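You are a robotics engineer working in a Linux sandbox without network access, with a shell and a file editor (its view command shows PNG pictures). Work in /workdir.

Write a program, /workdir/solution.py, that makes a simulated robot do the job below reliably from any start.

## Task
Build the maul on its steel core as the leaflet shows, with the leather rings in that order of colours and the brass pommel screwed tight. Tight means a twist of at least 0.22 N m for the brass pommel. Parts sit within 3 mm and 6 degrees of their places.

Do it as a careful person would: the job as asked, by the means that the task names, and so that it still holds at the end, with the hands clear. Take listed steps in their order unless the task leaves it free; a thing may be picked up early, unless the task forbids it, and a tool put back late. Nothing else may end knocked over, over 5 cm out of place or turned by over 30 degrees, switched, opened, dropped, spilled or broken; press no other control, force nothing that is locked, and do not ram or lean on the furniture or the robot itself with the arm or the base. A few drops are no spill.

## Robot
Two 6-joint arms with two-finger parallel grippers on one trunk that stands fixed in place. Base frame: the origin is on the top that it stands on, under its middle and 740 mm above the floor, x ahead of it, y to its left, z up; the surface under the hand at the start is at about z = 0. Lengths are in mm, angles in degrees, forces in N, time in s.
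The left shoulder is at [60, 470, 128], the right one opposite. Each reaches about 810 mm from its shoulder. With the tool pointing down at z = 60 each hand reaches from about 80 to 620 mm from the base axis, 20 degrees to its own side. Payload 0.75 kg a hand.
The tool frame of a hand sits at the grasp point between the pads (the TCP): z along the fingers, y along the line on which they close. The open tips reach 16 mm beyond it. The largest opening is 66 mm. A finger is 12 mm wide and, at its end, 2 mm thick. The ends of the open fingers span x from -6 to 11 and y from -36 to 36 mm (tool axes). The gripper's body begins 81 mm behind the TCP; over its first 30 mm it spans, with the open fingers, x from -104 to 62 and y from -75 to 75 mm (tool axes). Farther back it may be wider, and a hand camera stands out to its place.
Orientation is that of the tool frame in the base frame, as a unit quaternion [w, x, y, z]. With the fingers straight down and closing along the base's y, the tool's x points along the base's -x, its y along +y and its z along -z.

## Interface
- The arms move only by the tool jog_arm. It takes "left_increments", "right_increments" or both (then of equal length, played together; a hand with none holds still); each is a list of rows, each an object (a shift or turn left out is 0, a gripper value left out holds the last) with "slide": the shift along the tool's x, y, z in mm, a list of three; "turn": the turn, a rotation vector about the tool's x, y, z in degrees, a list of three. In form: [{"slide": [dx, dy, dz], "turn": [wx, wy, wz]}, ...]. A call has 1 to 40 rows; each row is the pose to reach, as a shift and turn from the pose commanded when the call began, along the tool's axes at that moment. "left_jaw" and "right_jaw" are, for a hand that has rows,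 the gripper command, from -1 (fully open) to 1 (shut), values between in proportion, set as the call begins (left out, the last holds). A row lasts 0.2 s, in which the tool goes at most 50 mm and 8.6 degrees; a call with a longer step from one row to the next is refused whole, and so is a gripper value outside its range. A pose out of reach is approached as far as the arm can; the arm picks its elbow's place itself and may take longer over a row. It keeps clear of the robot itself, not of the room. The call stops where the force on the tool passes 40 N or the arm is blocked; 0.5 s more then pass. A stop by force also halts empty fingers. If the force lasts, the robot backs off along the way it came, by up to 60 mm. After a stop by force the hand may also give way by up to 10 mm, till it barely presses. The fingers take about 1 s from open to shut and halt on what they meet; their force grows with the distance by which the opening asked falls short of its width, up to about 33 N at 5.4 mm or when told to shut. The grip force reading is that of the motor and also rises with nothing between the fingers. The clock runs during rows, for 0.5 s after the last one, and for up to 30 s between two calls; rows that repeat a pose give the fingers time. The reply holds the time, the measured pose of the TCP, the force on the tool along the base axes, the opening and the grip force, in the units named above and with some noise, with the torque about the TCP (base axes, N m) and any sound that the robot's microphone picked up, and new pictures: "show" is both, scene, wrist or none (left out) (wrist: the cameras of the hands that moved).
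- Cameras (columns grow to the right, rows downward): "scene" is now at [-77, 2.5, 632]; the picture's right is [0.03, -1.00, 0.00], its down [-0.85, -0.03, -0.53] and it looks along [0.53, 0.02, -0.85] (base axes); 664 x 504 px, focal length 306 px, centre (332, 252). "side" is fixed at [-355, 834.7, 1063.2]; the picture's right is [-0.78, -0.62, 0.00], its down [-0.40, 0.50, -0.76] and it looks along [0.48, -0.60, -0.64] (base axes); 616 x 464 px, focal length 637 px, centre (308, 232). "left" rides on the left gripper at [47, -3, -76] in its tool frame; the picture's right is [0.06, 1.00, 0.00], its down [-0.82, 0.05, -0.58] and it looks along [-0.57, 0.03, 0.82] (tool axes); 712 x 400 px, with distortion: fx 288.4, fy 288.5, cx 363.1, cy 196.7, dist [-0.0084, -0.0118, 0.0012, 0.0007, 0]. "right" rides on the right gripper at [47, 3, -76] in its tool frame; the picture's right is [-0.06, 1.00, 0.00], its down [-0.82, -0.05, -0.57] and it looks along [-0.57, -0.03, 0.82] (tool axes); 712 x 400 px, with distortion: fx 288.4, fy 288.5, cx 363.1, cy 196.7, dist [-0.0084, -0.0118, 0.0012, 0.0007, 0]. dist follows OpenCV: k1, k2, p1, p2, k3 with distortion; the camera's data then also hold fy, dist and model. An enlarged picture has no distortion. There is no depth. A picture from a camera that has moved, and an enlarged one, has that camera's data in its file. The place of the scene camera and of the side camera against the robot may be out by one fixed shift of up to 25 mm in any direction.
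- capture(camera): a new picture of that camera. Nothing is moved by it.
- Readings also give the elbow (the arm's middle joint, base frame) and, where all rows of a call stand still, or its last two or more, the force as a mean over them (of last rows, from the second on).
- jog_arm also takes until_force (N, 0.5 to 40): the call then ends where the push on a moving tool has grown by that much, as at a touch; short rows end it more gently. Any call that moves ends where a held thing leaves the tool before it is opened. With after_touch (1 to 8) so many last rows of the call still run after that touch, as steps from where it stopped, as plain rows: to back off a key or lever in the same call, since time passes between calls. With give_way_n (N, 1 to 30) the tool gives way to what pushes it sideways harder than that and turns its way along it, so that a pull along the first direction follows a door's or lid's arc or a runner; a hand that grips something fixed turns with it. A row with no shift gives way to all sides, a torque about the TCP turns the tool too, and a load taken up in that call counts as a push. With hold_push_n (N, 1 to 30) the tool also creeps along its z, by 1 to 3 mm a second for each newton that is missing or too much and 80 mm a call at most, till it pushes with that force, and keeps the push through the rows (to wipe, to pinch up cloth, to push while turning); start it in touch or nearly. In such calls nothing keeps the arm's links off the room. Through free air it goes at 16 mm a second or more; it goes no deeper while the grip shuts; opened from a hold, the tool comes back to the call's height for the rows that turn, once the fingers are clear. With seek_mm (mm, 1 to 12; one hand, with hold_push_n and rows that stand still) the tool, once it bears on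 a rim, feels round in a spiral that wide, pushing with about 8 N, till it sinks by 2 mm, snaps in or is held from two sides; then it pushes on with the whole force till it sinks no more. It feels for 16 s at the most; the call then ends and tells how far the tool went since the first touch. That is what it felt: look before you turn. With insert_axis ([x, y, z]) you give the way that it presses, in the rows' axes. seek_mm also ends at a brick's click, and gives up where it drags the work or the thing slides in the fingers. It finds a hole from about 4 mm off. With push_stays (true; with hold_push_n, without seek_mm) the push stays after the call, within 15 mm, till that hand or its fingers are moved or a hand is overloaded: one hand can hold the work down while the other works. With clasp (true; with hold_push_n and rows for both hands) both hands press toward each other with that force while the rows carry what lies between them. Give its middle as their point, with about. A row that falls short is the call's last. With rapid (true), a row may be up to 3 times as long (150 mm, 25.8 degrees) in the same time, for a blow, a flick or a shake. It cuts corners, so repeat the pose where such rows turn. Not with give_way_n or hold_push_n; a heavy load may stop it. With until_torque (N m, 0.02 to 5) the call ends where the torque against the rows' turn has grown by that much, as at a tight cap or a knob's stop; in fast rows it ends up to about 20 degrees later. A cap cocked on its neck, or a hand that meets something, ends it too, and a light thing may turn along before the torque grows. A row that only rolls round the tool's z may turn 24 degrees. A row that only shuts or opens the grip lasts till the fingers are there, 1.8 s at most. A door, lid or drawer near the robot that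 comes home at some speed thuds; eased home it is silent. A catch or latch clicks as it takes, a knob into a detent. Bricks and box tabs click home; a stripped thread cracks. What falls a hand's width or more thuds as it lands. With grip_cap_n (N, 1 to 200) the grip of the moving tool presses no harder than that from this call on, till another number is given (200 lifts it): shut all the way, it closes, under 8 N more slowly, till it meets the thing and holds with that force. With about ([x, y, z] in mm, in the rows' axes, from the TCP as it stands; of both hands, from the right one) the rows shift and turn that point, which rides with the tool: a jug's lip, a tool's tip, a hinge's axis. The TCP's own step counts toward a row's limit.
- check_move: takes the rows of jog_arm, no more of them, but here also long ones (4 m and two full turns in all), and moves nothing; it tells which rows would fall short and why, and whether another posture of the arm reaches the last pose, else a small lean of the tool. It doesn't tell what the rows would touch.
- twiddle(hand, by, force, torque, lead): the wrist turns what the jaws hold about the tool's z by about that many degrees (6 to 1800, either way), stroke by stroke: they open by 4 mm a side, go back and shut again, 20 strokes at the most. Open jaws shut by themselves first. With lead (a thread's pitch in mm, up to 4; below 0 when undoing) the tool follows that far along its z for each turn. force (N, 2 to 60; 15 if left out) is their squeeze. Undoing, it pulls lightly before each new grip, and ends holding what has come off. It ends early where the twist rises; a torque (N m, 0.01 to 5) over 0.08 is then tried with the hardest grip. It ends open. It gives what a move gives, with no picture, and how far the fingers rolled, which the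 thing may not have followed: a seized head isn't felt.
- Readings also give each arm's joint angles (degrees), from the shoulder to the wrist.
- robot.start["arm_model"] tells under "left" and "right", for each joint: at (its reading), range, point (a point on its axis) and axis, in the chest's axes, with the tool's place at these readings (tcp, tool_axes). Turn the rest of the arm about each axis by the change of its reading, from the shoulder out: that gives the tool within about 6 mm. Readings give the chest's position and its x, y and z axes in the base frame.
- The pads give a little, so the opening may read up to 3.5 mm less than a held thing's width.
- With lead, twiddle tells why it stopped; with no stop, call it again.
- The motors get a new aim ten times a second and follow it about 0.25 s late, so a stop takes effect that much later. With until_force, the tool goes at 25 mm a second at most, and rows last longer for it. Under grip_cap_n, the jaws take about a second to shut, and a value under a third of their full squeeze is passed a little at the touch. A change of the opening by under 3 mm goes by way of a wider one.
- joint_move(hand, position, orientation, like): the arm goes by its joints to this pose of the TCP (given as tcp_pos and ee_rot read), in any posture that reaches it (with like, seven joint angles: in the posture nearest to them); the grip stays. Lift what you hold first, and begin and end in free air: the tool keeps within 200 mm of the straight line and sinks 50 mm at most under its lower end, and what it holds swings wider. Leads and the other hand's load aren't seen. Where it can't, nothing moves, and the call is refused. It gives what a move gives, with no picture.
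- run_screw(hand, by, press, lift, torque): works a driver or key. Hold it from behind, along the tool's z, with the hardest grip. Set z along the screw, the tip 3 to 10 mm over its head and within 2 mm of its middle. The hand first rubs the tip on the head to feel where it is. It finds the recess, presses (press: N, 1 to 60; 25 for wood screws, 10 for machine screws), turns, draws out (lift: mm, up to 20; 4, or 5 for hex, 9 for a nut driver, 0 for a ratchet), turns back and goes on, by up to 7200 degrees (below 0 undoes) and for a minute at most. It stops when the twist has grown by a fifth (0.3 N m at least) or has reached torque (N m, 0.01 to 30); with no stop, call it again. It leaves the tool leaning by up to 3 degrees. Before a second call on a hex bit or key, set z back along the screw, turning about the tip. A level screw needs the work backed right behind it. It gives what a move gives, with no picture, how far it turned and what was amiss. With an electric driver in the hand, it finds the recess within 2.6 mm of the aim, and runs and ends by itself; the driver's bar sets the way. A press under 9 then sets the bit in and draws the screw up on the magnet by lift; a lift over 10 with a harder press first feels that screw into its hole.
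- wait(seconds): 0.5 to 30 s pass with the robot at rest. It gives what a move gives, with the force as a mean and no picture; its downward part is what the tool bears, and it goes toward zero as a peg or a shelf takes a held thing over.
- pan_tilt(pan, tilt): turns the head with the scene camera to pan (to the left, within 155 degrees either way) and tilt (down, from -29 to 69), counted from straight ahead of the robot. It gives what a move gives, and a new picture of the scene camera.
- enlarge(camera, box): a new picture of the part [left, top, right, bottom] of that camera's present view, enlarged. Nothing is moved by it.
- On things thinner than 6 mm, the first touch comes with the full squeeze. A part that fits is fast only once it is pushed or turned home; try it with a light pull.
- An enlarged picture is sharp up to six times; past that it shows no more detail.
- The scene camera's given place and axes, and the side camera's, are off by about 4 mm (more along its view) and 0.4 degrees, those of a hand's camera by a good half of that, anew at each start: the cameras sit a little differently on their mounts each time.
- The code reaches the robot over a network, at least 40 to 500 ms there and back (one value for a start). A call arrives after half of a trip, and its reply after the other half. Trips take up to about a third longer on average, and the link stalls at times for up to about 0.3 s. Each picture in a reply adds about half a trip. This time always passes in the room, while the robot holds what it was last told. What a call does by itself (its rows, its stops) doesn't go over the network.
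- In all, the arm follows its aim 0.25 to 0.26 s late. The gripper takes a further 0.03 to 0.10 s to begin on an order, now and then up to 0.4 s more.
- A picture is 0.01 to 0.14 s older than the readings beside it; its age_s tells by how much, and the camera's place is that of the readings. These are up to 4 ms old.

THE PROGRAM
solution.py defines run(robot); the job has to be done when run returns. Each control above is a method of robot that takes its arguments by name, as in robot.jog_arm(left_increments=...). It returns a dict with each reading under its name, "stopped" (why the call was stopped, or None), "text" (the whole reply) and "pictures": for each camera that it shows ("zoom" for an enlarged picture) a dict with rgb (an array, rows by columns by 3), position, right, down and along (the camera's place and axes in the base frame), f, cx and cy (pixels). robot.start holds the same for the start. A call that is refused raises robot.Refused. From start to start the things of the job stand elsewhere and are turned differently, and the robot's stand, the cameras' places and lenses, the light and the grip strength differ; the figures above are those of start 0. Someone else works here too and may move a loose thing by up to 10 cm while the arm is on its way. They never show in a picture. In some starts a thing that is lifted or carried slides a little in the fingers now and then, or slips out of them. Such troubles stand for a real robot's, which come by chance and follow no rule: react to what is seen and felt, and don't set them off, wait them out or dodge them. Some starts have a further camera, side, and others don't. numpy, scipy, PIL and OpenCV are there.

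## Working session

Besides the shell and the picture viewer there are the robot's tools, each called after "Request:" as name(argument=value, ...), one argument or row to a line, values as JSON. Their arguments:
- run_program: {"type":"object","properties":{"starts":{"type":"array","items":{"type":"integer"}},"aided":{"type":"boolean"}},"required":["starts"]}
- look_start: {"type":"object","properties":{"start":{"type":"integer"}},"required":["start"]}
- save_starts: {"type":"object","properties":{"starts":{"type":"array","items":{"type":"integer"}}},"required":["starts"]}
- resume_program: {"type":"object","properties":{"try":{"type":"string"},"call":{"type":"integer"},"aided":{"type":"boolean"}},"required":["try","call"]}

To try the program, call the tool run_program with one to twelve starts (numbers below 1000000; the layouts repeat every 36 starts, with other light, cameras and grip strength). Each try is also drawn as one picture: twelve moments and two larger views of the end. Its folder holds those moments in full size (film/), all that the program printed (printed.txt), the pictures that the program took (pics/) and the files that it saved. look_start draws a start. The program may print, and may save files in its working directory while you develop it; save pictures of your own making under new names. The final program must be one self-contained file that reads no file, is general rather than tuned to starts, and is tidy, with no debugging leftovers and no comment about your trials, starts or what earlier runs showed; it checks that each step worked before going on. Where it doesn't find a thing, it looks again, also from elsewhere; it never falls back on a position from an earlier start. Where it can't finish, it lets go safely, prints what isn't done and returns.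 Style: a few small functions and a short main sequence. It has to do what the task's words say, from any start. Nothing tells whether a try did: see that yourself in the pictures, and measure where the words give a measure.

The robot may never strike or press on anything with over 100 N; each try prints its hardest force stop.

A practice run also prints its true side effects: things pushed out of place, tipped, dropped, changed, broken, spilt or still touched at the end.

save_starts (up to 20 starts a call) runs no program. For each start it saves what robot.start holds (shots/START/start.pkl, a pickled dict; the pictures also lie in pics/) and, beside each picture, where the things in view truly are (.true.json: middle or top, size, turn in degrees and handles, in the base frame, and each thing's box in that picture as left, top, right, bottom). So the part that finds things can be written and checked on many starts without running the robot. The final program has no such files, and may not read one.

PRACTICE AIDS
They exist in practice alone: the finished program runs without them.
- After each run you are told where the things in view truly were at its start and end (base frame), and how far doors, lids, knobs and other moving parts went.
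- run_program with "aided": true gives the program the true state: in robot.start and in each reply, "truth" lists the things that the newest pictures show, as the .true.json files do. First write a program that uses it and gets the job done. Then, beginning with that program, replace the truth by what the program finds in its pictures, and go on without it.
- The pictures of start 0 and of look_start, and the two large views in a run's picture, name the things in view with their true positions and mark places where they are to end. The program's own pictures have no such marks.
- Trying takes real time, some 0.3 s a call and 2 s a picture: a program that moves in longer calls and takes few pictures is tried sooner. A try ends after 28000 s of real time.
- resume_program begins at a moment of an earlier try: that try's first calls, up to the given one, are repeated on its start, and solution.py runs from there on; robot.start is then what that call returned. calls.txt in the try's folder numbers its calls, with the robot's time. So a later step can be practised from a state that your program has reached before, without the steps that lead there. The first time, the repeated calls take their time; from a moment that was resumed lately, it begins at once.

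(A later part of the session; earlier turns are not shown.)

Request:
run_program(
  starts=[27,22,23,24,28,31],
  aided=true,
)

```text
start 27: the program ran to its end; ended at 406 s after 195 calls; force stops 0; side effects: none; picture: runs/047_start27/film.png
truly, at the start (base frame, mm): maul head middle [133.0, 185.0, 26.0], turned 86.0 degrees; brass guard middle [300.0, -146.0, 19.0], turned 67.0 degrees; leather grip ring middle [286.0, 13.0, 21.0], turned 172.0 degrees; leather grip ring middle [175.0, -92.0, 9.0], turned 129.0 degrees; leather grip ring middle [445.0, -104.0, 9.0], turned 153.0 degrees; leather grip ring middle [325.0, 127.0, 21.0], turned 37.0 degrees; leather grip ring middle [452.0, -32.0, 9.0], turned -133.0 degrees; leather grip ring middle [415.0, 225.0, 21.0], turned -55.0 degrees; ferrule middle [271.0, 177.0, 17.0], turned -177.0 degrees; brass pommel middle [251.0, -281.0, 23.0], turned -146.0 degrees; maul core middle [310.0, -45.0, 122.0], turned -90.0 degrees; maul kit board middle [310.0, -45.0, 12.0], turned -90.0 degrees; leaflet middle [561.0, 274.0, 133.0], turned -93.0 degrees; polishing cloth middle [305.0, 433.0, 15.0], its own corners [[346.0, 379.0, 1.0], [384.0, 504.0, 1.0], [378.0, 505.0, 1.0], [206.0, 461.0, 1.0]], 36% lying open
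truly, at the end (base frame, mm): maul head middle [133.0, 185.0, 26.0], turned 86.0 degrees; brass guard middle [300.0, -146.0, 19.0], turned 67.0 degrees; leather grip ring middle [286.0, 13.0, 21.0], turned 172.0 degrees; leather grip ring middle [175.0, -92.0, 9.0], turned 129.0 degrees; leather grip ring middle [445.0, -104.0, 9.0], turned 153.0 degrees; leather grip ring middle [325.0, 127.0, 21.0], turned 37.0 degrees; leather grip ring middle [452.0, -32.0, 9.0], turned -133.0 degrees; leather grip ring middle [415.0, 225.0, 21.0], turned -55.0 degrees; ferrule middle [271.0, 177.0, 17.0], turned -177.0 degrees; brass pommel middle [251.0, -281.0, 23.0], turned -146.0 degrees; polishing cloth middle [305.0, 433.0, 15.0], its own corners [[346.0, 379.0, 1.0], [384.0, 504.0, 1.0], [378.0, 505.0, 1.0], [206.0, 461.0, 1.0]], 36% lying open; polishing cloth middle [331.0, -549.0, 15.0], its own corners [[405.0, -544.0, 1.0], [331.0, -500.0, 8.0], [192.0, -494.0, 1.0], [358.0, -623.0, 1.0]], 32% lying open; leaflet middle [561.0, 274.0, 133.0], turned -93.0 degrees; maul core middle [310.0, -45.0, 122.0], turned -90.0 degrees; maul kit board middle [310.0, -45.0, 12.0], turned -90.0 degrees

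start 22: the program ran to its end; ended at 324 s after 186 calls; force stops 0; side effects: none; picture: runs/047_start22/film.png
truly, at the start (base frame, mm): maul head middle [451.0, 359.0, 26.0], turned -180.0 degrees; brass guard middle [230.0, -194.0, 13.0], turned 53.0 degrees; leather grip ring middle [452.0, 27.0, 21.0], turned 132.0 degrees; leather grip ring middle [493.0, 126.0, 9.0], turned -159.0 degrees; leather grip ring middle [288.0, -323.0, 9.0], turned -146.0 degrees; leather grip ring middle [240.0, 265.0, 16.0], turned -90.0 degrees; leather grip ring middle [482.0, -106.0, 15.0], turned -31.0 degrees; leather grip ring middle [231.0, 140.0, 9.0], turned 12.0 degrees; ferrule middle [404.0, 208.0, 17.0], turned 118.0 degrees; brass pommel middle [492.0, -203.0, 11.0], turned 121.0 degrees; maul core middle [360.0, 5.0, 122.0], turned -90.0 degrees; maul kit board middle [360.0, 5.0, 12.0], turned -90.0 degrees; leaflet middle [641.0, 311.0, 133.0], turned -89.0 degrees; polishing cloth middle [355.0, 483.0, 15.0], its own corners [[396.0, 429.0, 1.0], [434.0, 554.0, 1.0], [428.0, 555.0, 1.0], [256.0, 511.0, 1.0]], 36% lying open; polishing cloth middle [381.0, -499.0, 15.0], its own corners [[455.0, -494.0, 1.0], [381.0, -450.0, 8.0], [242.0, -444.0, 1.0], [408.0, -573.0, 1.0]], 32% lying open
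truly, at the end (base frame, mm): maul head middle [451.0, 359.0, 26.0], turned -180.0 degrees; brass guard middle [230.0, -194.0, 13.0], turned 53.0 degrees; leather grip ring middle [452.0, 27.0, 21.0], turned 132.0 degrees; leather grip ring middle [493.0, 126.0, 9.0], turned -159.0 degrees; leather grip ring middle [288.0, -323.0, 9.0], turned -146.0 degrees; leather grip ring middle [240.0, 265.0, 16.0], turned -90.0 degrees; leather grip ring middle [482.0, -106.0, 15.0], turned -31.0 degrees; leather grip ring middle [231.0, 140.0, 9.0], turned 12.0 degrees; ferrule middle [404.0, 208.0, 17.0], turned 118.0 degrees; brass pommel middle [492.0, -203.0, 11.0], turned 121.0 degrees; polishing cloth middle [355.0, 483.0, 15.0], its own corners [[396.0, 429.0, 1.0], [434.0, 554.0, 1.0], [428.0, 555.0, 1.0], [256.0, 511.0, 1.0]], 36% lying open; polishing cloth middle [381.0, -499.0, 15.0], its own corners [[455.0, -494.0, 1.0], [381.0, -450.0, 8.0], [242.0, -444.0, 1.0], [408.0, -573.0, 1.0]], 32% lying open; maul core middle [360.0, 5.0, 122.0], turned -90.0 degrees; leaflet middle [641.0, 311.0, 133.0], turned -89.0 degrees; maul kit board middle [360.0, 5.0, 12.0], turned -90.0 degrees

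start 23: the program ran to its end; ended at 307 s after 195 calls; force stops 0; side effects: none; picture: runs/047_start23/film.png
truly, at the start (base frame, mm): maul head middle [253.0, 385.0, 40.0], turned -42.0 degrees; brass guard middle [465.0, 111.0, 19.0], turned 67.0 degrees; leather grip ring middle [494.0, 263.0, 9.0], turned 144.0 degrees; leather grip ring middle [301.0, 81.0, 21.0], turned 179.0 degrees; leather grip ring middle [357.0, 0.0, 21.0], turned 178.0 degrees; leather grip ring middle [260.0, 312.0, 21.0], turned -175.0 degrees; leather grip ring middle [264.0, -118.0, 21.0], turned -166.0 degrees; leather grip ring middle [241.0, 0.0, 16.0], turned 22.0 degrees; ferrule middle [406.0, 390.0, 5.0], turned 79.0 degrees; brass pommel middle [350.0, 149.0, 23.0], turned 100.0 degrees; polishing cloth middle [381.0, -449.0, 15.0], its own corners [[455.0, -444.0, 1.0], [381.0, -400.0, 8.0], [242.0, -394.0, 1.0], [408.0, -523.0, 1.0]], 32% lying open; polishing cloth middle [355.0, 533.0, 15.0], its own corners [[396.0, 479.0, 1.0], [434.0, 604.0, 1.0], [428.0, 605.0, 1.0], [256.0, 561.0, 1.0]], 36% lying open; maul core middle [360.0, 55.0, 122.0], turned -90.0 degrees; leaflet middle [640.0, 363.0, 133.0], turned -91.0 degrees; maul kit board middle [360.0, 55.0, 12.0], turned -90.0 degrees
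truly, at the end (base frame, mm): maul head middle [253.0, 385.0, 40.0], turned -42.0 degrees; brass guard middle [465.0, 111.0, 19.0], turned 67.0 degrees; leather grip ring middle [494.0, 263.0, 9.0], turned 144.0 degrees; leather grip ring middle [301.0, 81.0, 21.0], turned 179.0 degrees; leather grip ring middle [357.0, 0.0, 21.0], turned 178.0 degrees; leather grip ring middle [260.0, 312.0, 21.0], turned -175.0 degrees; leather grip ring middle [264.0, -118.0, 21.0], turned -166.0 degrees; leather grip ring middle [241.0, 0.0, 16.0], turned 22.0 degrees; ferrule middle [406.0, 390.0, 5.0], turned 79.0 degrees; brass pommel middle [350.0, 149.0, 23.0], turned 100.0 degrees; polishing cloth middle [355.0, 533.0, 15.0], its own corners [[396.0, 479.0, 1.0], [434.0, 604.0, 1.0], [428.0, 605.0, 1.0], [256.0, 561.0, 1.0]], 36% lying open; polishing cloth middle [381.0, -449.0, 15.0], its own corners [[455.0, -444.0, 1.0], [381.0, -400.0, 8.0], [242.0, -394.0, 1.0], [408.0, -523.0, 1.0]], 32% lying open; maul core middle [360.0, 55.0, 122.0], turned -90.0 degrees; leaflet middle [640.0, 363.0, 133.0], turned -91.0 degrees; maul kit board middle [360.0, 55.0, 12.0], turned -90.0 degrees

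start 24: the program ran to its end; ended at 370 s after 187 calls; force stops 0; side effects: none; picture: runs/047_start24/film.png
truly, at the start (base frame, mm): maul head middle [325.0, 126.0, 47.0], turned 6.0 degrees; brass guard middle [179.0, 66.0, 13.0], turned -38.0 degrees; leather grip ring middle [213.0, -173.0, 21.0], turned -146.0 degrees; leather grip ring middle [444.0, 61.0, 16.0], turned -85.0 degrees; leather grip ring middle [273.0, -270.0, 16.0], turned 0.0 degrees; leather grip ring middle [205.0, 256.0, 21.0], turned 12.0 degrees; leather grip ring middle [312.0, -135.0, 21.0], turned 79.0 degrees; leather grip ring middle [299.0, 195.0, 21.0], turned 115.0 degrees; ferrule middle [196.0, -69.0, 15.0], turned -104.0 degrees; brass pommel middle [398.0, -123.0, 23.0], turned -155.0 degrees; maul core middle [310.0, 55.0, 122.0], turned -90.0 degrees; maul kit board middle [310.0, 55.0, 12.0], turned -90.0 degrees; polishing cloth middle [331.0, -449.0, 15.0], its own corners [[405.0, -444.0, 1.0], [331.0, -400.0, 8.0], [192.0, -394.0, 1.0], [358.0, -523.0, 1.0]], 32% lying open
truly, at the end (base frame, mm): maul head middle [325.0, 126.0, 47.0], turned 6.0 degrees; brass guard middle [179.0, 66.0, 13.0], turned -38.0 degrees; leather grip ring middle [213.0, -173.0, 21.0], turned -146.0 degrees; leather grip ring middle [444.0, 61.0, 16.0], turned -85.0 degrees; leather grip ring middle [273.0, -270.0, 16.0], turned 0.0 degrees; leather grip ring middle [205.0, 256.0, 21.0], turned 12.0 degrees; leather grip ring middle [312.0, -135.0, 21.0], turned 79.0 degrees; leather grip ring middle [299.0, 195.0, 21.0], turned 115.0 degrees; ferrule middle [196.0, -69.0, 15.0], turned -104.0 degrees; brass pommel middle [398.0, -123.0, 23.0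], turned -155.0 degrees; polishing cloth middle [305.0, 533.0, 15.0], its own corners [[346.0, 479.0, 1.0], [384.0, 604.0, 1.0], [378.0, 605.0, 1.0], [206.0, 561.0, 1.0]], 36% lying open; polishing cloth middle [331.0, -449.0, 15.0], its own corners [[405.0, -444.0, 1.0], [331.0, -400.0, 8.0], [192.0, -394.0, 1.0], [358.0, -523.0, 1.0]], 32% lying open; maul core middle [310.0, 55.0, 122.0], turned -90.0 degrees; leaflet middle [588.0, 379.0, 133.0], turned -88.0 degrees; maul kit board middle [310.0, 55.0, 12.0], turned -90.0 degrees

start 28: the program ran to its end; ended at 306 s after 191 calls; force stops 0; side effects: none; picture: runs/047_start28/film.png
truly, at the start (base frame, mm): maul head middle [438.0, 209.0, 47.0], turned 149.0 degrees; brass guard middle [214.0, 62.0, 7.0], turned 134.0 degrees; leather grip ring middle [218.0, -154.0, 9.0], turned 58.0 degrees; leather grip ring middle [233.0, 248.0, 9.0], turned 164.0 degrees; leather grip ring middle [487.0, 44.0, 9.0], turned 9.0 degrees; leather grip ring middle [323.0, -53.0, 21.0], turned 12.0 degrees; leather grip ring middle [491.0, -146.0, 9.0], turned -114.0 degrees; leather grip ring middle [315.0, 331.0, 9.0], turned 48.0 degrees; ferrule middle [474.0, 111.0, 15.0], turned 116.0 degrees; brass pommel middle [231.0, -231.0, 11.0], turned 10.0 degrees; maul core middle [360.0, 5.0, 122.0], turned -90.0 degrees; maul kit board middle [360.0, 5.0, 12.0], turned -90.0 degrees; leaflet middle [612.0, 318.0, 133.0], turned -88.0 degrees; polishing cloth middle [354.0, 483.0, 15.0], its own corners [[396.0, 429.0, 1.0], [434.0, 554.0, 1.0], [428.0, 555.0, 1.0], [255.0, 512.0, 1.0]], 36% lying open
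truly, at the end (base frame, mm): maul head middle [438.0, 209.0, 47.0], turned 149.0 degrees; brass guard middle [214.0, 62.0, 7.0], turned 134.0 degrees; leather grip ring middle [218.0, -154.0, 9.0], turned 58.0 degrees; leather grip ring middle [233.0, 248.0, 9.0], turned 164.0 degrees; leather grip ring middle [487.0, 44.0, 9.0], turned 9.0 degrees; leather grip ring middle [323.0, -53.0, 21.0], turned 12.0 degrees; leather grip ring middle [491.0, -146.0, 9.0], turned -114.0 degrees; leather grip ring middle [315.0, 331.0, 9.0], turned 48.0 degrees; ferrule middle [474.0, 111.0, 15.0], turned 116.0 degrees; brass pommel middle [231.0, -231.0, 11.0], turned 10.0 degrees; polishing cloth middle [354.0, 483.0, 15.0], its own corners [[396.0, 429.0, 1.0], [434.0, 554.0, 1.0], [428.0, 555.0, 1.0], [255.0, 512.0, 1.0]], 36% lying open; polishing cloth middle [381.0, -499.0, 15.0], its own corners [[456.0, -494.0, 1.0], [381.0, -450.0, 8.0], [242.0, -444.0, 1.0], [408.0, -573.0, 1.0]], 32% lying open; leaflet middle [612.0, 318.0, 133.0], turned -88.0 degrees; maul core middle [360.0, 5.0, 122.0], turned -90.0 degrees; maul kit board middle [360.0, 5.0, 12.0], turned -90.0 degrees

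start 31: the program ran to its end; ended at 370 s after 190 calls; force stops 0; side effects: none; picture: runs/047_start31/film.png
truly, at the start (base frame, mm): maul head middle [473.0, 70.0, 40.0], turned -50.0 degrees; brass guard middle [357.0, -290.0, 19.0], turned -53.0 degrees; leather grip ring middle [180.0, -191.0, 9.0], turned 78.0 degrees; leather grip ring middle [453.0, -121.0, 9.0], turned -133.0 degrees; leather grip ring middle [295.0, -175.0, 21.0], turned -169.0 degrees; leather grip ring middle [210.0, 278.0, 9.0], turned 67.0 degrees; leather grip ring middle [161.0, 66.0, 9.0], turned -29.0 degrees; leather grip ring middle [395.0, -5.0, 21.0], turned -158.0 degrees; ferrule middle [355.0, 312.0, 5.0], turned 125.0 degrees; brass pommel middle [187.0, -57.0, 17.0], turned -161.0 degrees; maul core middle [310.0, -45.0, 122.0], turned -90.0 degrees; maul kit board middle [310.0, -45.0, 12.0], turned -90.0 degrees; leaflet middle [589.0, 238.0, 133.0], turned -88.0 degrees; polishing cloth middle [305.0, 433.0, 15.0], its own corners [[346.0, 379.0, 1.0], [384.0, 504.0, 1.0], [378.0, 505.0, 1.0], [206.0, 461.0, 1.0]], 36% lying open
truly, at the end (base frame, mm): maul head middle [473.0, 70.0, 40.0], turned -50.0 degrees; brass guard middle [357.0, -290.0, 19.0], turned -53.0 degrees; leather grip ring middle [180.0, -191.0, 9.0], turned 78.0 degrees; leather grip ring middle [453.0, -121.0, 9.0], turned -133.0 degrees; leather grip ring middle [295.0, -175.0, 21.0], turned -169.0 degrees; leather grip ring middle [210.0, 278.0, 9.0], turned 67.0 degrees; leather grip ring middle [161.0, 66.0, 9.0], turned -29.0 degrees; leather grip ring middle [395.0, -5.0, 21.0], turned -158.0 degrees; ferrule middle [355.0, 312.0, 5.0], turned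 125.0 degrees; brass pommel middle [187.0, -57.0, 17.0], turned -161.0 degrees; polishing cloth middle [305.0, 433.0, 15.0], its own corners [[346.0, 379.0, 1.0], [384.0, 504.0, 1.0], [378.0, 505.0, 1.0], [206.0, 461.0, 1.0]], 36% lying open; polishing cloth middle [331.0, -549.0, 15.0], its own corners [[405.0, -544.0, 1.0], [331.0, -500.0, 8.0], [192.0, -494.0, 1.0], [358.0, -623.0, 1.0]], 32% lying open; maul core middle [310.0, -45.0, 122.0], turned -90.0 degrees; leaflet middle [589.0, 238.0, 133.0], turned -88.0 degrees; maul kit board middle [310.0, -45.0, 12.0], turned -90.0 degrees
```

```bash
cd /workdir; for d in runs/047_*; do echo $d; cat $d/log.txt; done
```

```text
runs/047_start22
axis [ 0.1  0.  57.3]
200 head kept 10 of 10 FALSE3[313. 443.  18.]/0.6/s0.55 FALSE1[341. 416.  18.]/1.0/s0.52 FALSE3[352. 458.  18.]/0.2/s0.45 FALSE1[246. 453.  17.]/0.5/s0.62 FALSE1[416. 502.  21.]/1.2/s0.54 FALSE3[416. 429.  18.]/0.3/s0.46 FALSE3[261. 517.  19.]/0.5/s0.49 25s
200 left kept 0 of 0 7:1mm/2.0 9:3mm/0.8 3:1mm/1.5 8:3mm/2.0 3:2mm/2.0 6:4mm/1.8 1:4mm/1.6 4:19mm/0.9 FALSE4[ 341. -443.   15.]/0.1/s0.63 FALSE4[ 447. -307.   15.]/0.1/s0.54 FALSE1[ 369. -300.   16.]/0.6/s0.56 FALSE1[ 260. -429.   15.]/0.3/s0.59 31s
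200 right kept 0 of 0 FALSE1[375. 491.  15.]/0.8/s0.51 FALSE1[287. 428.  17.]/0.6/s0.44 FALSE3[359. 417.  14.]/0.5/s0.55 3:4mm/1.9 1:2mm/1.8 5:8mm/1.9 7:2mm/2.0 9:3mm/0.5 6:0mm/1.6 FALSE1[305. 522.  15.]/1.2/s0.43 0:10mm/1.7 FALSE6[253. 514.  14.]/1.1/s0.58 FALSE1[310. 320.  16.]/0.4/s0.57 FALSE6[461. 215.  19.]/0.8/s0.59 33s
300 head kept 10 of 10 FALSE1[352. 484.  20.]/0.5/s0.45 FALSE9[414. 430.  20.]/0.0/s0.47 FALSE1[303. 425.  19.]/0.6/s0.44 FALSE1[414. 511.  21.]/1.1/s0.53 FALSE3[349. 416.  18.]/0.9/s0.57 FALSE1[291. 536.  23.]/0.2/s0.39 FALSE1[245. 454.  17.]/0.5/s0.61 FALSE9[381. 542.  16.]/1.4/s0.48 FALSE0[ 747. -269.   43.]/0.8/s0.36 FALSE6[ 737. -369.   17.]/1.1/s0.59 FALSE6[ 737. -186.   17.]/1.2/s0.60 FALSE1[ 732. -485.   19.]/1.0/s0.56 FALSE1[ 732. -430.   19.]/0.9/s0.55 FALSE1[735.  83.  16.]/0.9/s0.59 FALSE6[ 736. -137.   17.]/1.1/s0.59 FALSE6[736.  35.  17.]/1.0/s0.59 FALSE6[736. -90.  17.]/1.1/s0.60 FALSE6[736. -30.  17.]/1.0/s0.59 FALSE6[ 751. -550.   17.]/1.2/s0.63 35s
300 left kept 8 of 10 6:1mm/1.6 4:19mm/0.9 FALSE1[ 720. -499.   19.]/1.0/s0.57 FALSE0[ 735. -423.   43.]/0.7/s0.37 FALSE0[ 751. -296.   30.]/1.3/s0.40 FALSE0[ 195. -602.   41.]/1.6/s0.41 FALSE8[ 556. -602.   10.]/0.8/s0.40 FALSE6[ 661. -606.   13.]/1.3/s0.59 FALSE0[ 586. -606.   41.]/1.5/s0.39 FALSE6[ 501. -604.   13.]/0.6/s0.47 FALSE1[ 369. -301.   16.]/0.6/s0.56 FALSE1[ 309. -431.   15.]/0.1/s0.55 FALSE1[ 439. -302.   16.]/0.1/s0.42 FALSE6[ 256. -435.   14.]/0.4/s0.65 36s
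300 right kept 9 of 10 FALSE3[371. 532.  14.]/0.7/s0.46 FALSE1[302. 519.  14.]/1.0/s0.41 FALSE1[401. 428.  21.]/0.1/s0.44 FALSE3[309. 429.  14.]/0.6/s0.55 FALSE1[327. 547.  19.]/1.2/s0.44 5:8mm/1.9 FALSE3[255. 467.  14.]/0.3/s0.55 FALSE0[ 737. -281.   43.]/1.1/s0.44 FALSE0[ 739. -227.   43.]/1.1/s0.42 FALSE0[ 740. -151.   43.]/1.0/s0.41 FALSE6[ 732. -105.   17.]/0.6/s0.60 FALSE1[341. 264.  28.]/0.4/s0.49 FALSE1[282. 269.  26.]/0.9/s0.56 FALSE0[533. 628.  30.]/0.6/s0.28 35s
runs/047_start23
axis [ 0.  -0.  57.3]
200 head kept 10 of 10 FALSE9[359. 490.  18.]/0.5/s0.45 FALSE1[245. 513.  17.]/0.6/s0.54 FALSE3[412. 475.  17.]/0.5/s0.48 FALSE3[417. 542.  18.]/0.8/s0.56 FALSE1[302. 475.  19.]/1.0/s0.46 FALSE3[376. 554.  18.]/0.9/s0.58 38s
200 left kept 0 of 0 1:2mm/2.0 9:2mm/1.1 2:2mm/1.8 3:2mm/2.1 2:2mm/1.7 3:3mm/1.5 4:2mm/0.4 FALSE1[ 352. -254.   16.]/0.5/s0.57 FALSE1[ 451. -254.   16.]/0.2/s0.50 FALSE1[ 308. -254.   16.]/0.5/s0.58 FALSE4[ 344. -436.   14.]/0.1/s0.51 FALSE1[261. 273.  35.]/0.2/s0.56 33s
200 right kept 0 of 0 FALSE3[359. 528.  14.]/0.9/s0.62 FALSE1[293. 550.  17.]/1.1/s0.42 1:3mm/2.1 0:4mm/2.3 FALSE9[349. 461.  17.]/0.8/s0.49 FALSE1[408. 570.  15.]/0.9/s0.44 FALSE1[384. 443.  15.]/0.6/s0.48 3:2mm/2.1 2:1mm/1.6 2:3mm/1.4 9:2mm/1.2 4:2mm/1.4 6:1mm/1.5 8:4mm/0.3 FALSE6[342. 370.  15.]/0.0/s0.65 32s
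300 head kept 10 of 10 FALSE3[375. 552.  18.]/1.1/s0.64 FALSE9[412. 481.  19.]/0.4/s0.48 FALSE1[317. 495.  17.]/1.1/s0.55 FALSE9[241. 544.  19.]/0.7/s0.46 FALSE1[355. 605.  20.]/1.4/s0.47 FALSE9[273. 572.  18.]/0.6/s0.39 FALSE1[414. 554.  21.]/1.4/s0.54 FALSE1[354. 464.  18.]/1.3/s0.52 FALSE3[270. 516.  18.]/0.1/s0.46 FALSE9[350. 511.  20.]/0.6/s0.44 FALSE0[744. 156.  43.]/1.1/s0.40 FALSE6[ 735. -186.   17.]/1.0/s0.61 FALSE0[ 745. -111.   43.]/1.3/s0.38 FALSE0[744.  41.  43.]/1.3/s0.39 FALSE0[ 746. -229.   43.]/1.4/s0.39 FALSE0[ 746. -335.   43.]/1.4/s0.39 FALSE0[744. -41.  43.]/1.2/s0.37 FALSE6[ 737. -411.   17.]/0.9/s0.58 FALSE6[ 749. -472.   17.]/1.1/s0.65 34s
300 left kept 9 of 10 2:2mm/1.9 FALSE6[ 736. -380.   17.]/1.0/s0.61 FALSE0[ 746. -477.   43.]/1.1/s0.35 FALSE0[ 762. -288.   30.]/1.6/s0.39 FALSE0[ 144. -572.   27.]/1.5/s0.36 FALSE0[ 232. -557.   41.]/1.6/s0.42 FALSE6[ 348. -260.   15.]/0.1/s0.64 FALSE6[ 432. -197.   27.]/0.0/s0.52 FALSE6[ 296. -389.   14.]/0.3/s0.66 FALSE1[ 277. -254.   16.]/0.5/s0.56 FALSE0[ 515. -558.   41.]/1.4/s0.39 FALSE4[ 362. -388.   14.]/0.1/s0.61 FALSE6[ 610. -557.   13.]/1.1/s0.63 FALSE6[ 686. -557.   13.]/1.0/s0.58 35s
300 right kept 10 of 10 FALSE1[369. 534.  15.]/1.2/s0.55 FALSE9[356. 575.  16.]/1.8/s0.55 FALSE1[296. 560.  15.]/1.3/s0.46 FALSE9[349. 461.  17.]/0.7/s0.49 FALSE3[392. 479.  18.]/0.3/s0.49 FALSE0[341. 695.  27.]/2.0/s0.41 FALSE6[ 732. -165.   17.]/0.5/s0.60 FALSE0[ 741. -115.   43.]/1.6/s0.41 FALSE0[ 741. -198.   43.]/2.6/s0.64 FALSE0[723. -41.  42.]/1.3/s0.39 FALSE6[513. 656.  13.]/1.2/s0.59 FALSE0[409. 673.  27.]/2.7/s0.53 FALSE8[262. 655.  10.]/1.5/s0.61 FALSE8[224. 655.  10.]/1.2/s0.55 FALSE0[123. 673.  27.]/1.8/s0.37 FALSE1[303. 364.  16.]/0.4/s0.56 36s
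runs/047_start24
axis [-0.   0.  57.3]
200 head kept 10 of 10 FALSE1[359. 501.  17.]/0.8/s0.52 FALSE9[298. 530.  18.]/0.8/s0.45 FALSE9[311. 490.  17.]/0.1/s0.35 FALSE1[203. 504.  21.]/0.5/s0.44 FALSE1[257. 473.  19.]/0.8/s0.44 FALSE1[368. 552.  21.]/1.3/s0.54 FALSE3[201. 530.  18.]/0.9/s0.60 29s
200 left kept 0 of 0 2:1mm/1.6 7:3mm/1.9 9:4mm/1.1 7:1mm/2.0 3:2mm/1.8 1:1mm/1.9 3:3mm/1.4 4:17mm/1.1 0:1mm/1.8 8:2mm/1.0 FALSE0[ 269. -384.   42.]/0.2/s0.42 FALSE1[ 213. -375.   15.]/0.3/s0.61 28s
200 right kept 0 of 0 FALSE1[251. 570.  16.]/1.2/s0.45 FALSE1[361. 553.  17.]/0.9/s0.44 FALSE9[295. 459.  17.]/0.9/s0.52 FALSE1[236. 552.  15.]/1.4/s0.47 FALSE3[253. 467.  15.]/0.7/s0.58 FALSE9[359. 475.  20.]/0.1/s0.42 FALSE9[308. 572.  17.]/1.6/s0.54 9:5mm/0.9 3:2mm/1.8 7:2mm/1.6 6:8mm/0.9 FALSE1[197. 542.  15.]/1.7/s0.53 0:2mm/1.3 5:3mm/1.6 8:3mm/1.0 6:4mm/1.3 FALSE6[271. 306.  27.]/0.8/s0.62 FALSE6[385. 308.  27.]/0.4/s0.49 33s
300 head kept 10 of 10 FALSE1[258. 515.  21.]/0.4/s0.43 FALSE1[368. 554.  21.]/1.3/s0.54 FALSE9[341. 477.  19.]/0.3/s0.37 FALSE1[263. 593.  21.]/0.8/s0.38 FALSE9[328. 550.  20.]/1.2/s0.47 FALSE1[195. 513.  17.]/0.7/s0.55 FALSE1[256. 474.  18.]/0.9/s0.47 FALSE1[309. 602.  20.]/1.0/s0.48 FALSE1[-53. 538.  17.]/0.5/s0.53 FALSE0[695. 136.  43.]/1.2/s0.39 FALSE1[ 678. -188.   19.]/0.8/s0.55 FALSE0[ 694. -107.   43.]/1.6/s0.41 FALSE0[ 693. -270.   43.]/1.4/s0.39 FALSE0[694.  46.  43.]/1.3/s0.39 FALSE4[ -82. -467.   18.]/1.1/s0.61 FALSE0[ 693. -343.   43.]/1.3/s0.38 FALSE0[ 693. -454.   43.]/1.3/s0.38 FALSE4[-80. 448.  18.]/1.2/s0.64 34s
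300 left kept 9 of 10 FALSE1[ 675. -461.   16.]/0.7/s0.54 FALSE0[ 678. -232.   30.]/1.6/s0.41 FALSE0[ 686. -376.   43.]/1.4/s0.40 FALSE6[ 619. -542.   14.]/1.2/s0.63 FALSE6[ 469. -543.   14.]/1.1/s0.62 FALSE6[ 550. -543.   14.]/1.2/s0.63 FALSE0[ 176. -546.   41.]/1.7/s0.42 FALSE6[ 650. -542.   14.]/1.3/s0.64 8:2mm/1.1 FALSE6[ 247. -381.   14.]/0.4/s0.66 FALSE4[ 306. -381.   14.]/0.2/s0.57 FALSE6[ 209. -381.   14.]/0.4/s0.66 FALSE6[ 313. -568.   18.]/0.2/s0.53 36s
300 right kept 10 of 10 FALSE3[305. 524.  14.]/0.9/s0.61 FALSE1[222. 542.  13.]/0.7/s0.38 FALSE9[301. 576.  17.]/1.4/s0.48 FALSE1[364. 559.  14.]/1.2/s0.46 FALSE9[287. 460.  17.]/0.7/s0.47 FALSE3[356. 473.  19.]/0.2/s0.42 FALSE0[281. 692.  27.]/1.6/s0.38 FALSE6[ 689. -198.   17.]/0.6/s0.60 FALSE1[681. -49.  19.]/0.9/s0.56 FALSE0[ 697. -128.   43.]/1.6/s0.41 FALSE1[181. 644.  14.]/0.3/s0.48 FALSE1[ 689. -240.   16.]/0.3/s0.53 FALSE6[229. 666.  17.]/1.4/s0.58 FALSE0[348. 671.  27.]/2.3/s0.51 FALSE6[491. 657.  14.]/0.9/s0.54 35s
runs/047_start27
axis [ 0.2 -0.1 57.3]
200 head kept 10 of 10 FALSE9[352. 417.  20.]/0.6/s0.47 FALSE3[237. 403.  18.]/0.0/s0.45 FALSE1[301. 362.  19.]/1.0/s0.51 FALSE1[318. 440.  22.]/0.4/s0.38 FALSE3[364. 371.  17.]/0.3/s0.44 FALSE3[190. 441.  18.]/0.9/s0.64 33s
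200 left kept 0 of 0 3:3mm/1.8 5:8mm/2.1 9:9mm/1.1 1:5mm/1.7 6:9mm/2.0 8:10mm/1.9 7:12mm/2.1 7:3mm/1.8 FALSE1[128. 154.  20.]/1.5/s0.78 4:9mm/1.3 FALSE6[ 202. -261.   30.]/0.2/s0.71 FALSE1[ 414. -235.   20.]/1.1/s0.57 FALSE6[202. 155.  30.]/0.4/s0.60 FALSE6[ 229. -482.   14.]/0.5/s0.64 FALSE6[ 283. -481.   14.]/0.5/s0.67 FALSE4[ 320. -479.   14.]/0.4/s0.62 FALSE6[393. 140.  31.]/0.7/s0.61 35s
200 right kept 0 of 0 FALSE3[318. 404.  14.]/0.8/s0.57 FALSE1[258. 446.  16.]/0.9/s0.40 FALSE1[306. 333.  16.]/0.3/s0.57 1:3mm/1.8 FALSE9[265. 352.  17.]/0.1/s0.42 FALSE1[369. 428.  14.]/0.7/s0.39 FALSE1[206. 425.  15.]/1.3/s0.45 7:14mm/1.7 2:4mm/1.7 6:7mm/1.6 FALSE9[301. 449.  16.]/1.1/s0.46 5:8mm/1.3 8:8mm/1.5 3:4mm/2.2 4:6mm/1.7 FALSE6[321. 194.  27.]/0.5/s0.61 FALSE6[273. 195.  27.]/0.9/s0.60(ferrule) FALSE1[243. 227.  28.]/0.1/s0.55 31s
300 head kept 10 of 10 FALSE1[247. 415.  22.]/0.1/s0.33 FALSE1[343. 491.  21.]/0.9/s0.46 FALSE1[291. 364.  19.]/1.1/s0.50 FALSE1[190. 416.  18.]/0.6/s0.51 FALSE1[306. 503.  21.]/1.0/s0.41 FALSE1[259. 495.  19.]/0.4/s0.36 FALSE3[368. 377.  18.]/0.4/s0.52 FALSE1[368. 447.  21.]/1.2/s0.51 FALSE3[249. 376.  18.]/0.3/s0.45 FALSE4[ -68. -533.   18.]/1.1/s0.60 FALSE6[ 682. -356.   17.]/1.2/s0.60 FALSE6[ 682. -264.   17.]/1.1/s0.60 FALSE6[682. -26.  17.]/1.0/s0.59 FALSE6[ 682. -207.   17.]/1.2/s0.60 FALSE4[ -64. -467.   18.]/1.4/s0.61 FALSE4[682.  34.  17.]/1.2/s0.59 FALSE6[682. -96.  17.]/1.2/s0.61 FALSE6[ 682. -418.   17.]/1.1/s0.60 FALSE0[ 692. -179.   43.]/0.9/s0.35 FALSE6[ 682. -470.   17.]/1.1/s0.60 FALSE1[-71. 467.  18.]/0.3/s0.50 FALSE6[ 682. -583.   17.]/1.1/s0.60 FALSE1[ 676. -523.   19.]/0.8/s0.56 37s
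300 left kept 4 of 10 5:8mm/2.1 9:9mm/1.0 6:9mm/2.0 8:10mm/1.7 7:12mm/2.1 FALSE8[ 662. -626.   10.]/1.4/s0.49 FALSE6[ 566. -631.   13.]/1.1/s0.62 FALSE6[ 530. -633.   13.]/1.0/s0.61 FALSE8[ 487. -634.   10.]/1.1/s0.49 FALSE0[ 694. -380.   31.]/1.2/s0.38 FALSE6[ 699. -562.   17.]/1.1/s0.60 FALSE6[ 171. -647.   13.]/1.1/s0.61 FALSE6[ 244. -647.   17.]/1.0/s0.56 FALSE6[ 126. -663.   17.]/0.9/s0.58 4:9mm/1.4 FALSE6[ 409. -310.   15.]/1.0/s0.54 FALSE6[ 202. -252.   30.]/0.4/s0.76 FALSE1[202. 150.  34.]/0.2/s0.53 FALSE6[ 281. -481.   14.]/0.4/s0.65 36s
300 right kept 9 of 10 FALSE1[362. 442.  13.]/1.4/s0.53 FALSE1[257. 445.  16.]/1.1/s0.42 FALSE9[322. 451.  17.]/1.4/s0.55 FALSE3[300. 339.  15.]/0.6/s0.59 FALSE9[230. 362.  19.]/0.5/s0.46 FALSE1[343. 329.  16.]/0.8/s0.45 7:14mm/1.7 FALSE0[289. 561.  27.]/1.7/s0.41 FALSE8[213. 525.  10.]/0.9/s0.53 FALSE0[357. 538.  27.]/2.3/s0.52 FALSE6[460. 518.  14.]/0.4/s0.45 FALSE6[ 677. -186.   17.]/1.2/s0.61 FALSE0[ 687. -246.   43.]/1.5/s0.43 FALSE6[ 680. -323.   17.]/1.3/s0.65 FALSE6[161. 528.  14.]/1.2/s0.55 FALSE1[ 676. -141.   16.]/0.6/s0.51 FALSE1[297. 226.  28.]/0.2/s0.57 33s
runs/047_start28
axis [ 0.   0.1 57.3]
200 head kept 10 of 10 FALSE1[418. 499.  21.]/0.6/s0.49 FALSE1[334. 409.  22.]/0.3/s0.39 FALSE3[419. 426.  18.]/0.1/s0.43 FALSE1[243. 464.  17.]/0.8/s0.54 33s
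200 left kept 0 of 0 5:4mm/2.0 3:13mm/1.7 0:11mm/2.6 1:3mm/2.0 7:10mm/1.1 8:3mm/0.0 FALSE9[462. 244.  17.]/0.8/s0.46 FALSE0[ 293. -316.   42.]/0.6/s0.48 FALSE1[ 441. -217.   32.]/0.4/s0.55 FALSE6[ 241. -443.   14.]/0.8/s0.63 FALSE1[254. 203.  34.]/0.4/s0.60 FALSE4[ 358. -472.   16.]/0.3/s0.51 26s
200 right kept 0 of 0 FALSE3[375. 512.  14.]/1.3/s0.66 FALSE1[308. 491.  17.]/0.9/s0.39 FALSE1[367. 399.  13.]/0.5/s0.51 FALSE3[297. 416.  15.]/0.3/s0.49 FALSE1[432. 488.  17.]/1.0/s0.46 FALSE1[416. 419.  16.]/0.1/s0.39 6:5mm/1.8 FALSE2[322. 313.  15.]/1.3/s0.71(leather grip ring) 0:7mm/2.2 7:3mm/1.8 FALSE1[267. 488.  15.]/1.5/s0.50 5:1mm/1.9 4:5mm/1.4 8:6mm/1.2 3:7mm/1.6 33s
300 head kept 10 of 10 FALSE1[330. 432.  21.]/0.5/s0.45 FALSE9[413. 521.  16.]/0.5/s0.44 FALSE3[420. 426.  18.]/0.4/s0.50 FALSE3[365. 513.  19.]/0.0/s0.38 FALSE1[356. 411.  18.]/0.6/s0.47 FALSE1[239. 462.  21.]/0.8/s0.56 FALSE9[356. 554.  16.]/0.7/s0.41 FALSE0[749.  95.  30.]/0.8/s0.35 FALSE0[ 742. -426.   43.]/1.2/s0.40 FALSE6[ 734. -129.   17.]/1.2/s0.60 FALSE6[734.  19.  17.]/1.1/s0.60 FALSE6[ 733. -241.   17.]/1.2/s0.59 FALSE0[ 742. -324.   43.]/1.3/s0.42 FALSE1[ 728. -168.   19.]/1.0/s0.57 FALSE0[743. -90.  43.]/1.2/s0.41 FALSE0[ 742. -519.   43.]/1.2/s0.41 33s
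300 left kept 8 of 10 3:13mm/1.8 FALSE1[ 709. -531.   16.]/1.1/s0.60 FALSE0[ 714. -259.   30.]/1.1/s0.39 FALSE6[ 714. -412.   17.]/1.3/s0.59 7:9mm/1.2 FALSE1[ 259. -274.   16.]/1.1/s0.50 FALSE6[ 203. -610.   13.]/1.4/s0.60 FALSE4[ 356. -314.   15.]/0.3/s0.61 FALSE1[465. 255.  23.]/1.3/s0.58 FALSE6[ 275. -443.   14.]/0.9/s0.63 FALSE1[ 461. -260.   20.]/0.2/s0.51 FALSE8[ 324. -452.   11.]/0.7/s0.48 FALSE4[ 397. -474.   14.]/0.4/s0.49 FALSE9[ 296. -313.   17.]/0.1/s0.48 FALSE4[ 391. -528.   15.]/0.1/s0.49 35s
300 right kept 9 of 10 FALSE3[372. 464.  14.]/0.8/s0.62 FALSE1[306. 493.  15.]/0.8/s0.39 FALSE3[375. 510.  14.]/1.4/s0.65 FALSE1[369. 392.  15.]/0.6/s0.54 FALSE3[325. 411.  14.]/0.6/s0.58 FALSE1[433. 484.  17.]/0.9/s0.43 FALSE2[322. 312.  15.]/1.2/s0.73(leather grip ring) FALSE3[259. 492.  14.]/0.7/s0.54 FALSE0[358. 628.  27.]/1.3/s0.41 FALSE6[246. 592.  14.]/1.4/s0.59 FALSE6[ 733. -186.   17.]/1.2/s0.62 FALSE4[ 706. -144.   17.]/0.2/s0.65 FALSE1[ 731. -272.   16.]/0.7/s0.51 FALSE9[ 734. -238.   19.]/0.8/s0.53 FALSE6[212. 593.  14.]/1.5/s0.61 FALSE6[515. 587.  14.]/0.8/s0.47 34s
runs/047_start31
axis [ 0.3 -0.2 57.3]
200 head kept 10 of 10 FALSE9[348. 423.  20.]/0.4/s0.43 FALSE1[293. 365.  22.]/1.1/s0.48 FALSE1[188. 417.  18.]/0.6/s0.52 FALSE9[315. 430.  18.]/0.2/s0.36 FALSE9[364. 382.  19.]/0.2/s0.54 FALSE1[251. 377.  20.]/0.8/s0.43 29s
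200 left kept 0 of 0 3:4mm/1.9 2:3mm/1.9 7:5mm/1.6 6:2mm/1.9 9:4mm/1.1 7:5mm/1.1 FALSE6[ 245. -475.   14.]/0.6/s0.64 FALSE1[ 313. -485.   16.]/0.2/s0.61 FALSE1[ 247. -344.   16.]/0.3/s0.55 0:9mm/0.5 FALSE1[ 299. -343.   16.]/0.5/s0.59 30s
200 right kept 0 of 0 FALSE9[333. 459.  17.]/1.4/s0.54 FALSE1[250. 434.  15.]/0.9/s0.38 FALSE1[375. 444.  13.]/1.1/s0.45 2:19mm/1.5 1:5mm/2.0 2:5mm/1.7 4:3mm/1.9 7:5mm/2.1 9:2mm/1.0 3:5mm/2.2 FALSE1[313. 337.  15.]/0.3/s0.56 FALSE6[206. 437.  14.]/0.8/s0.52 0:9mm/2.1 FALSE9[345. 258.  17.]/0.1/s0.44 FALSE1[257. 230.  28.]/0.2/s0.56 FALSE4[ 187. -234.   17.]/0.5/s0.73 31s
300 head kept 10 of 10 FALSE3[351. 420.  18.]/0.5/s0.54 FALSE1[242. 419.  21.]/0.2/s0.33 FALSE1[334. 496.  21.]/1.6/s0.50 FALSE9[310. 391.  18.]/0.2/s0.40 FALSE9[190. 446.  19.]/0.1/s0.39 FALSE3[366. 382.  17.]/0.3/s0.48 FALSE1[251. 377.  20.]/0.7/s0.42 FALSE1[367. 462.  17.]/1.2/s0.50 FALSE0[ -49. -483.   41.]/0.6/s0.46 FALSE0[ 696. -173.   43.]/1.5/s0.41 FALSE0[695. -64.  43.]/1.2/s0.38 FALSE0[ 699. -583.   43.]/1.8/s0.43 FALSE6[ 689. -517.   17.]/1.1/s0.59 FALSE6[ 687. -302.   17.]/1.1/s0.60 FALSE6[684. -16.  17.]/1.0/s0.60 FALSE0[ 698. -404.   43.]/1.7/s0.41 FALSE4[-72. 468.  18.]/0.3/s0.40 FALSE6[ 685. -121.   17.]/1.1/s0.59 33s
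300 left kept 10 of 10 FALSE6[ 674. -570.   17.]/1.0/s0.60 FALSE0[ 687. -354.   30.]/1.5/s0.40 FALSE1[ 670. -481.   19.]/0.8/s0.57 FALSE6[ 116. -638.   14.]/1.0/s0.59 FALSE0[ 554. -636.   41.]/1.6/s0.40 FALSE0[ 593. -635.   41.]/1.4/s0.37 FALSE6[ 475. -635.   14.]/1.1/s0.61 FALSE6[ 220. -637.   17.]/0.9/s0.54 FALSE6[ 255. -476.   14.]/0.5/s0.65 FALSE1[ 318. -488.   16.]/0.2/s0.61 FALSE6[ 212. -476.   14.]/0.6/s0.65 FALSE1[ 294. -343.   16.]/0.4/s0.58 34s
300 right kept 6 of 10 FALSE9[332. 459.  17.]/1.4/s0.53 FALSE9[250. 426.  13.]/0.5/s0.41 FALSE9[310. 403.  13.]/0.3/s0.46 FALSE1[270. 461.  15.]/1.0/s0.41 FALSE9[273. 352.  17.]/0.6/s0.49 2:18mm/1.5 1:5mm/2.1 FALSE1[372. 446.  13.]/0.7/s0.47 3:5mm/2.2 FALSE1[214. 432.  15.]/1.2/s0.44 FALSE0[303. 562.  27.]/1.4/s0.42 FALSE6[228. 533.  14.]/1.0/s0.54 FALSE4[490. 523.  14.]/0.7/s0.52 FALSE0[374. 544.  27.]/1.4/s0.40 FALSE6[160. 536.  14.]/0.7/s0.47 FALSE0[ 687. -219.   43.]/1.3/s0.37 FALSE0[ 687. -165.   43.]/1.4/s0.37 FALSE0[ 686. -316.   43.]/2.6/s0.64 FALSE1[334. 233.  26.]/0.3/s0.57 34s
```

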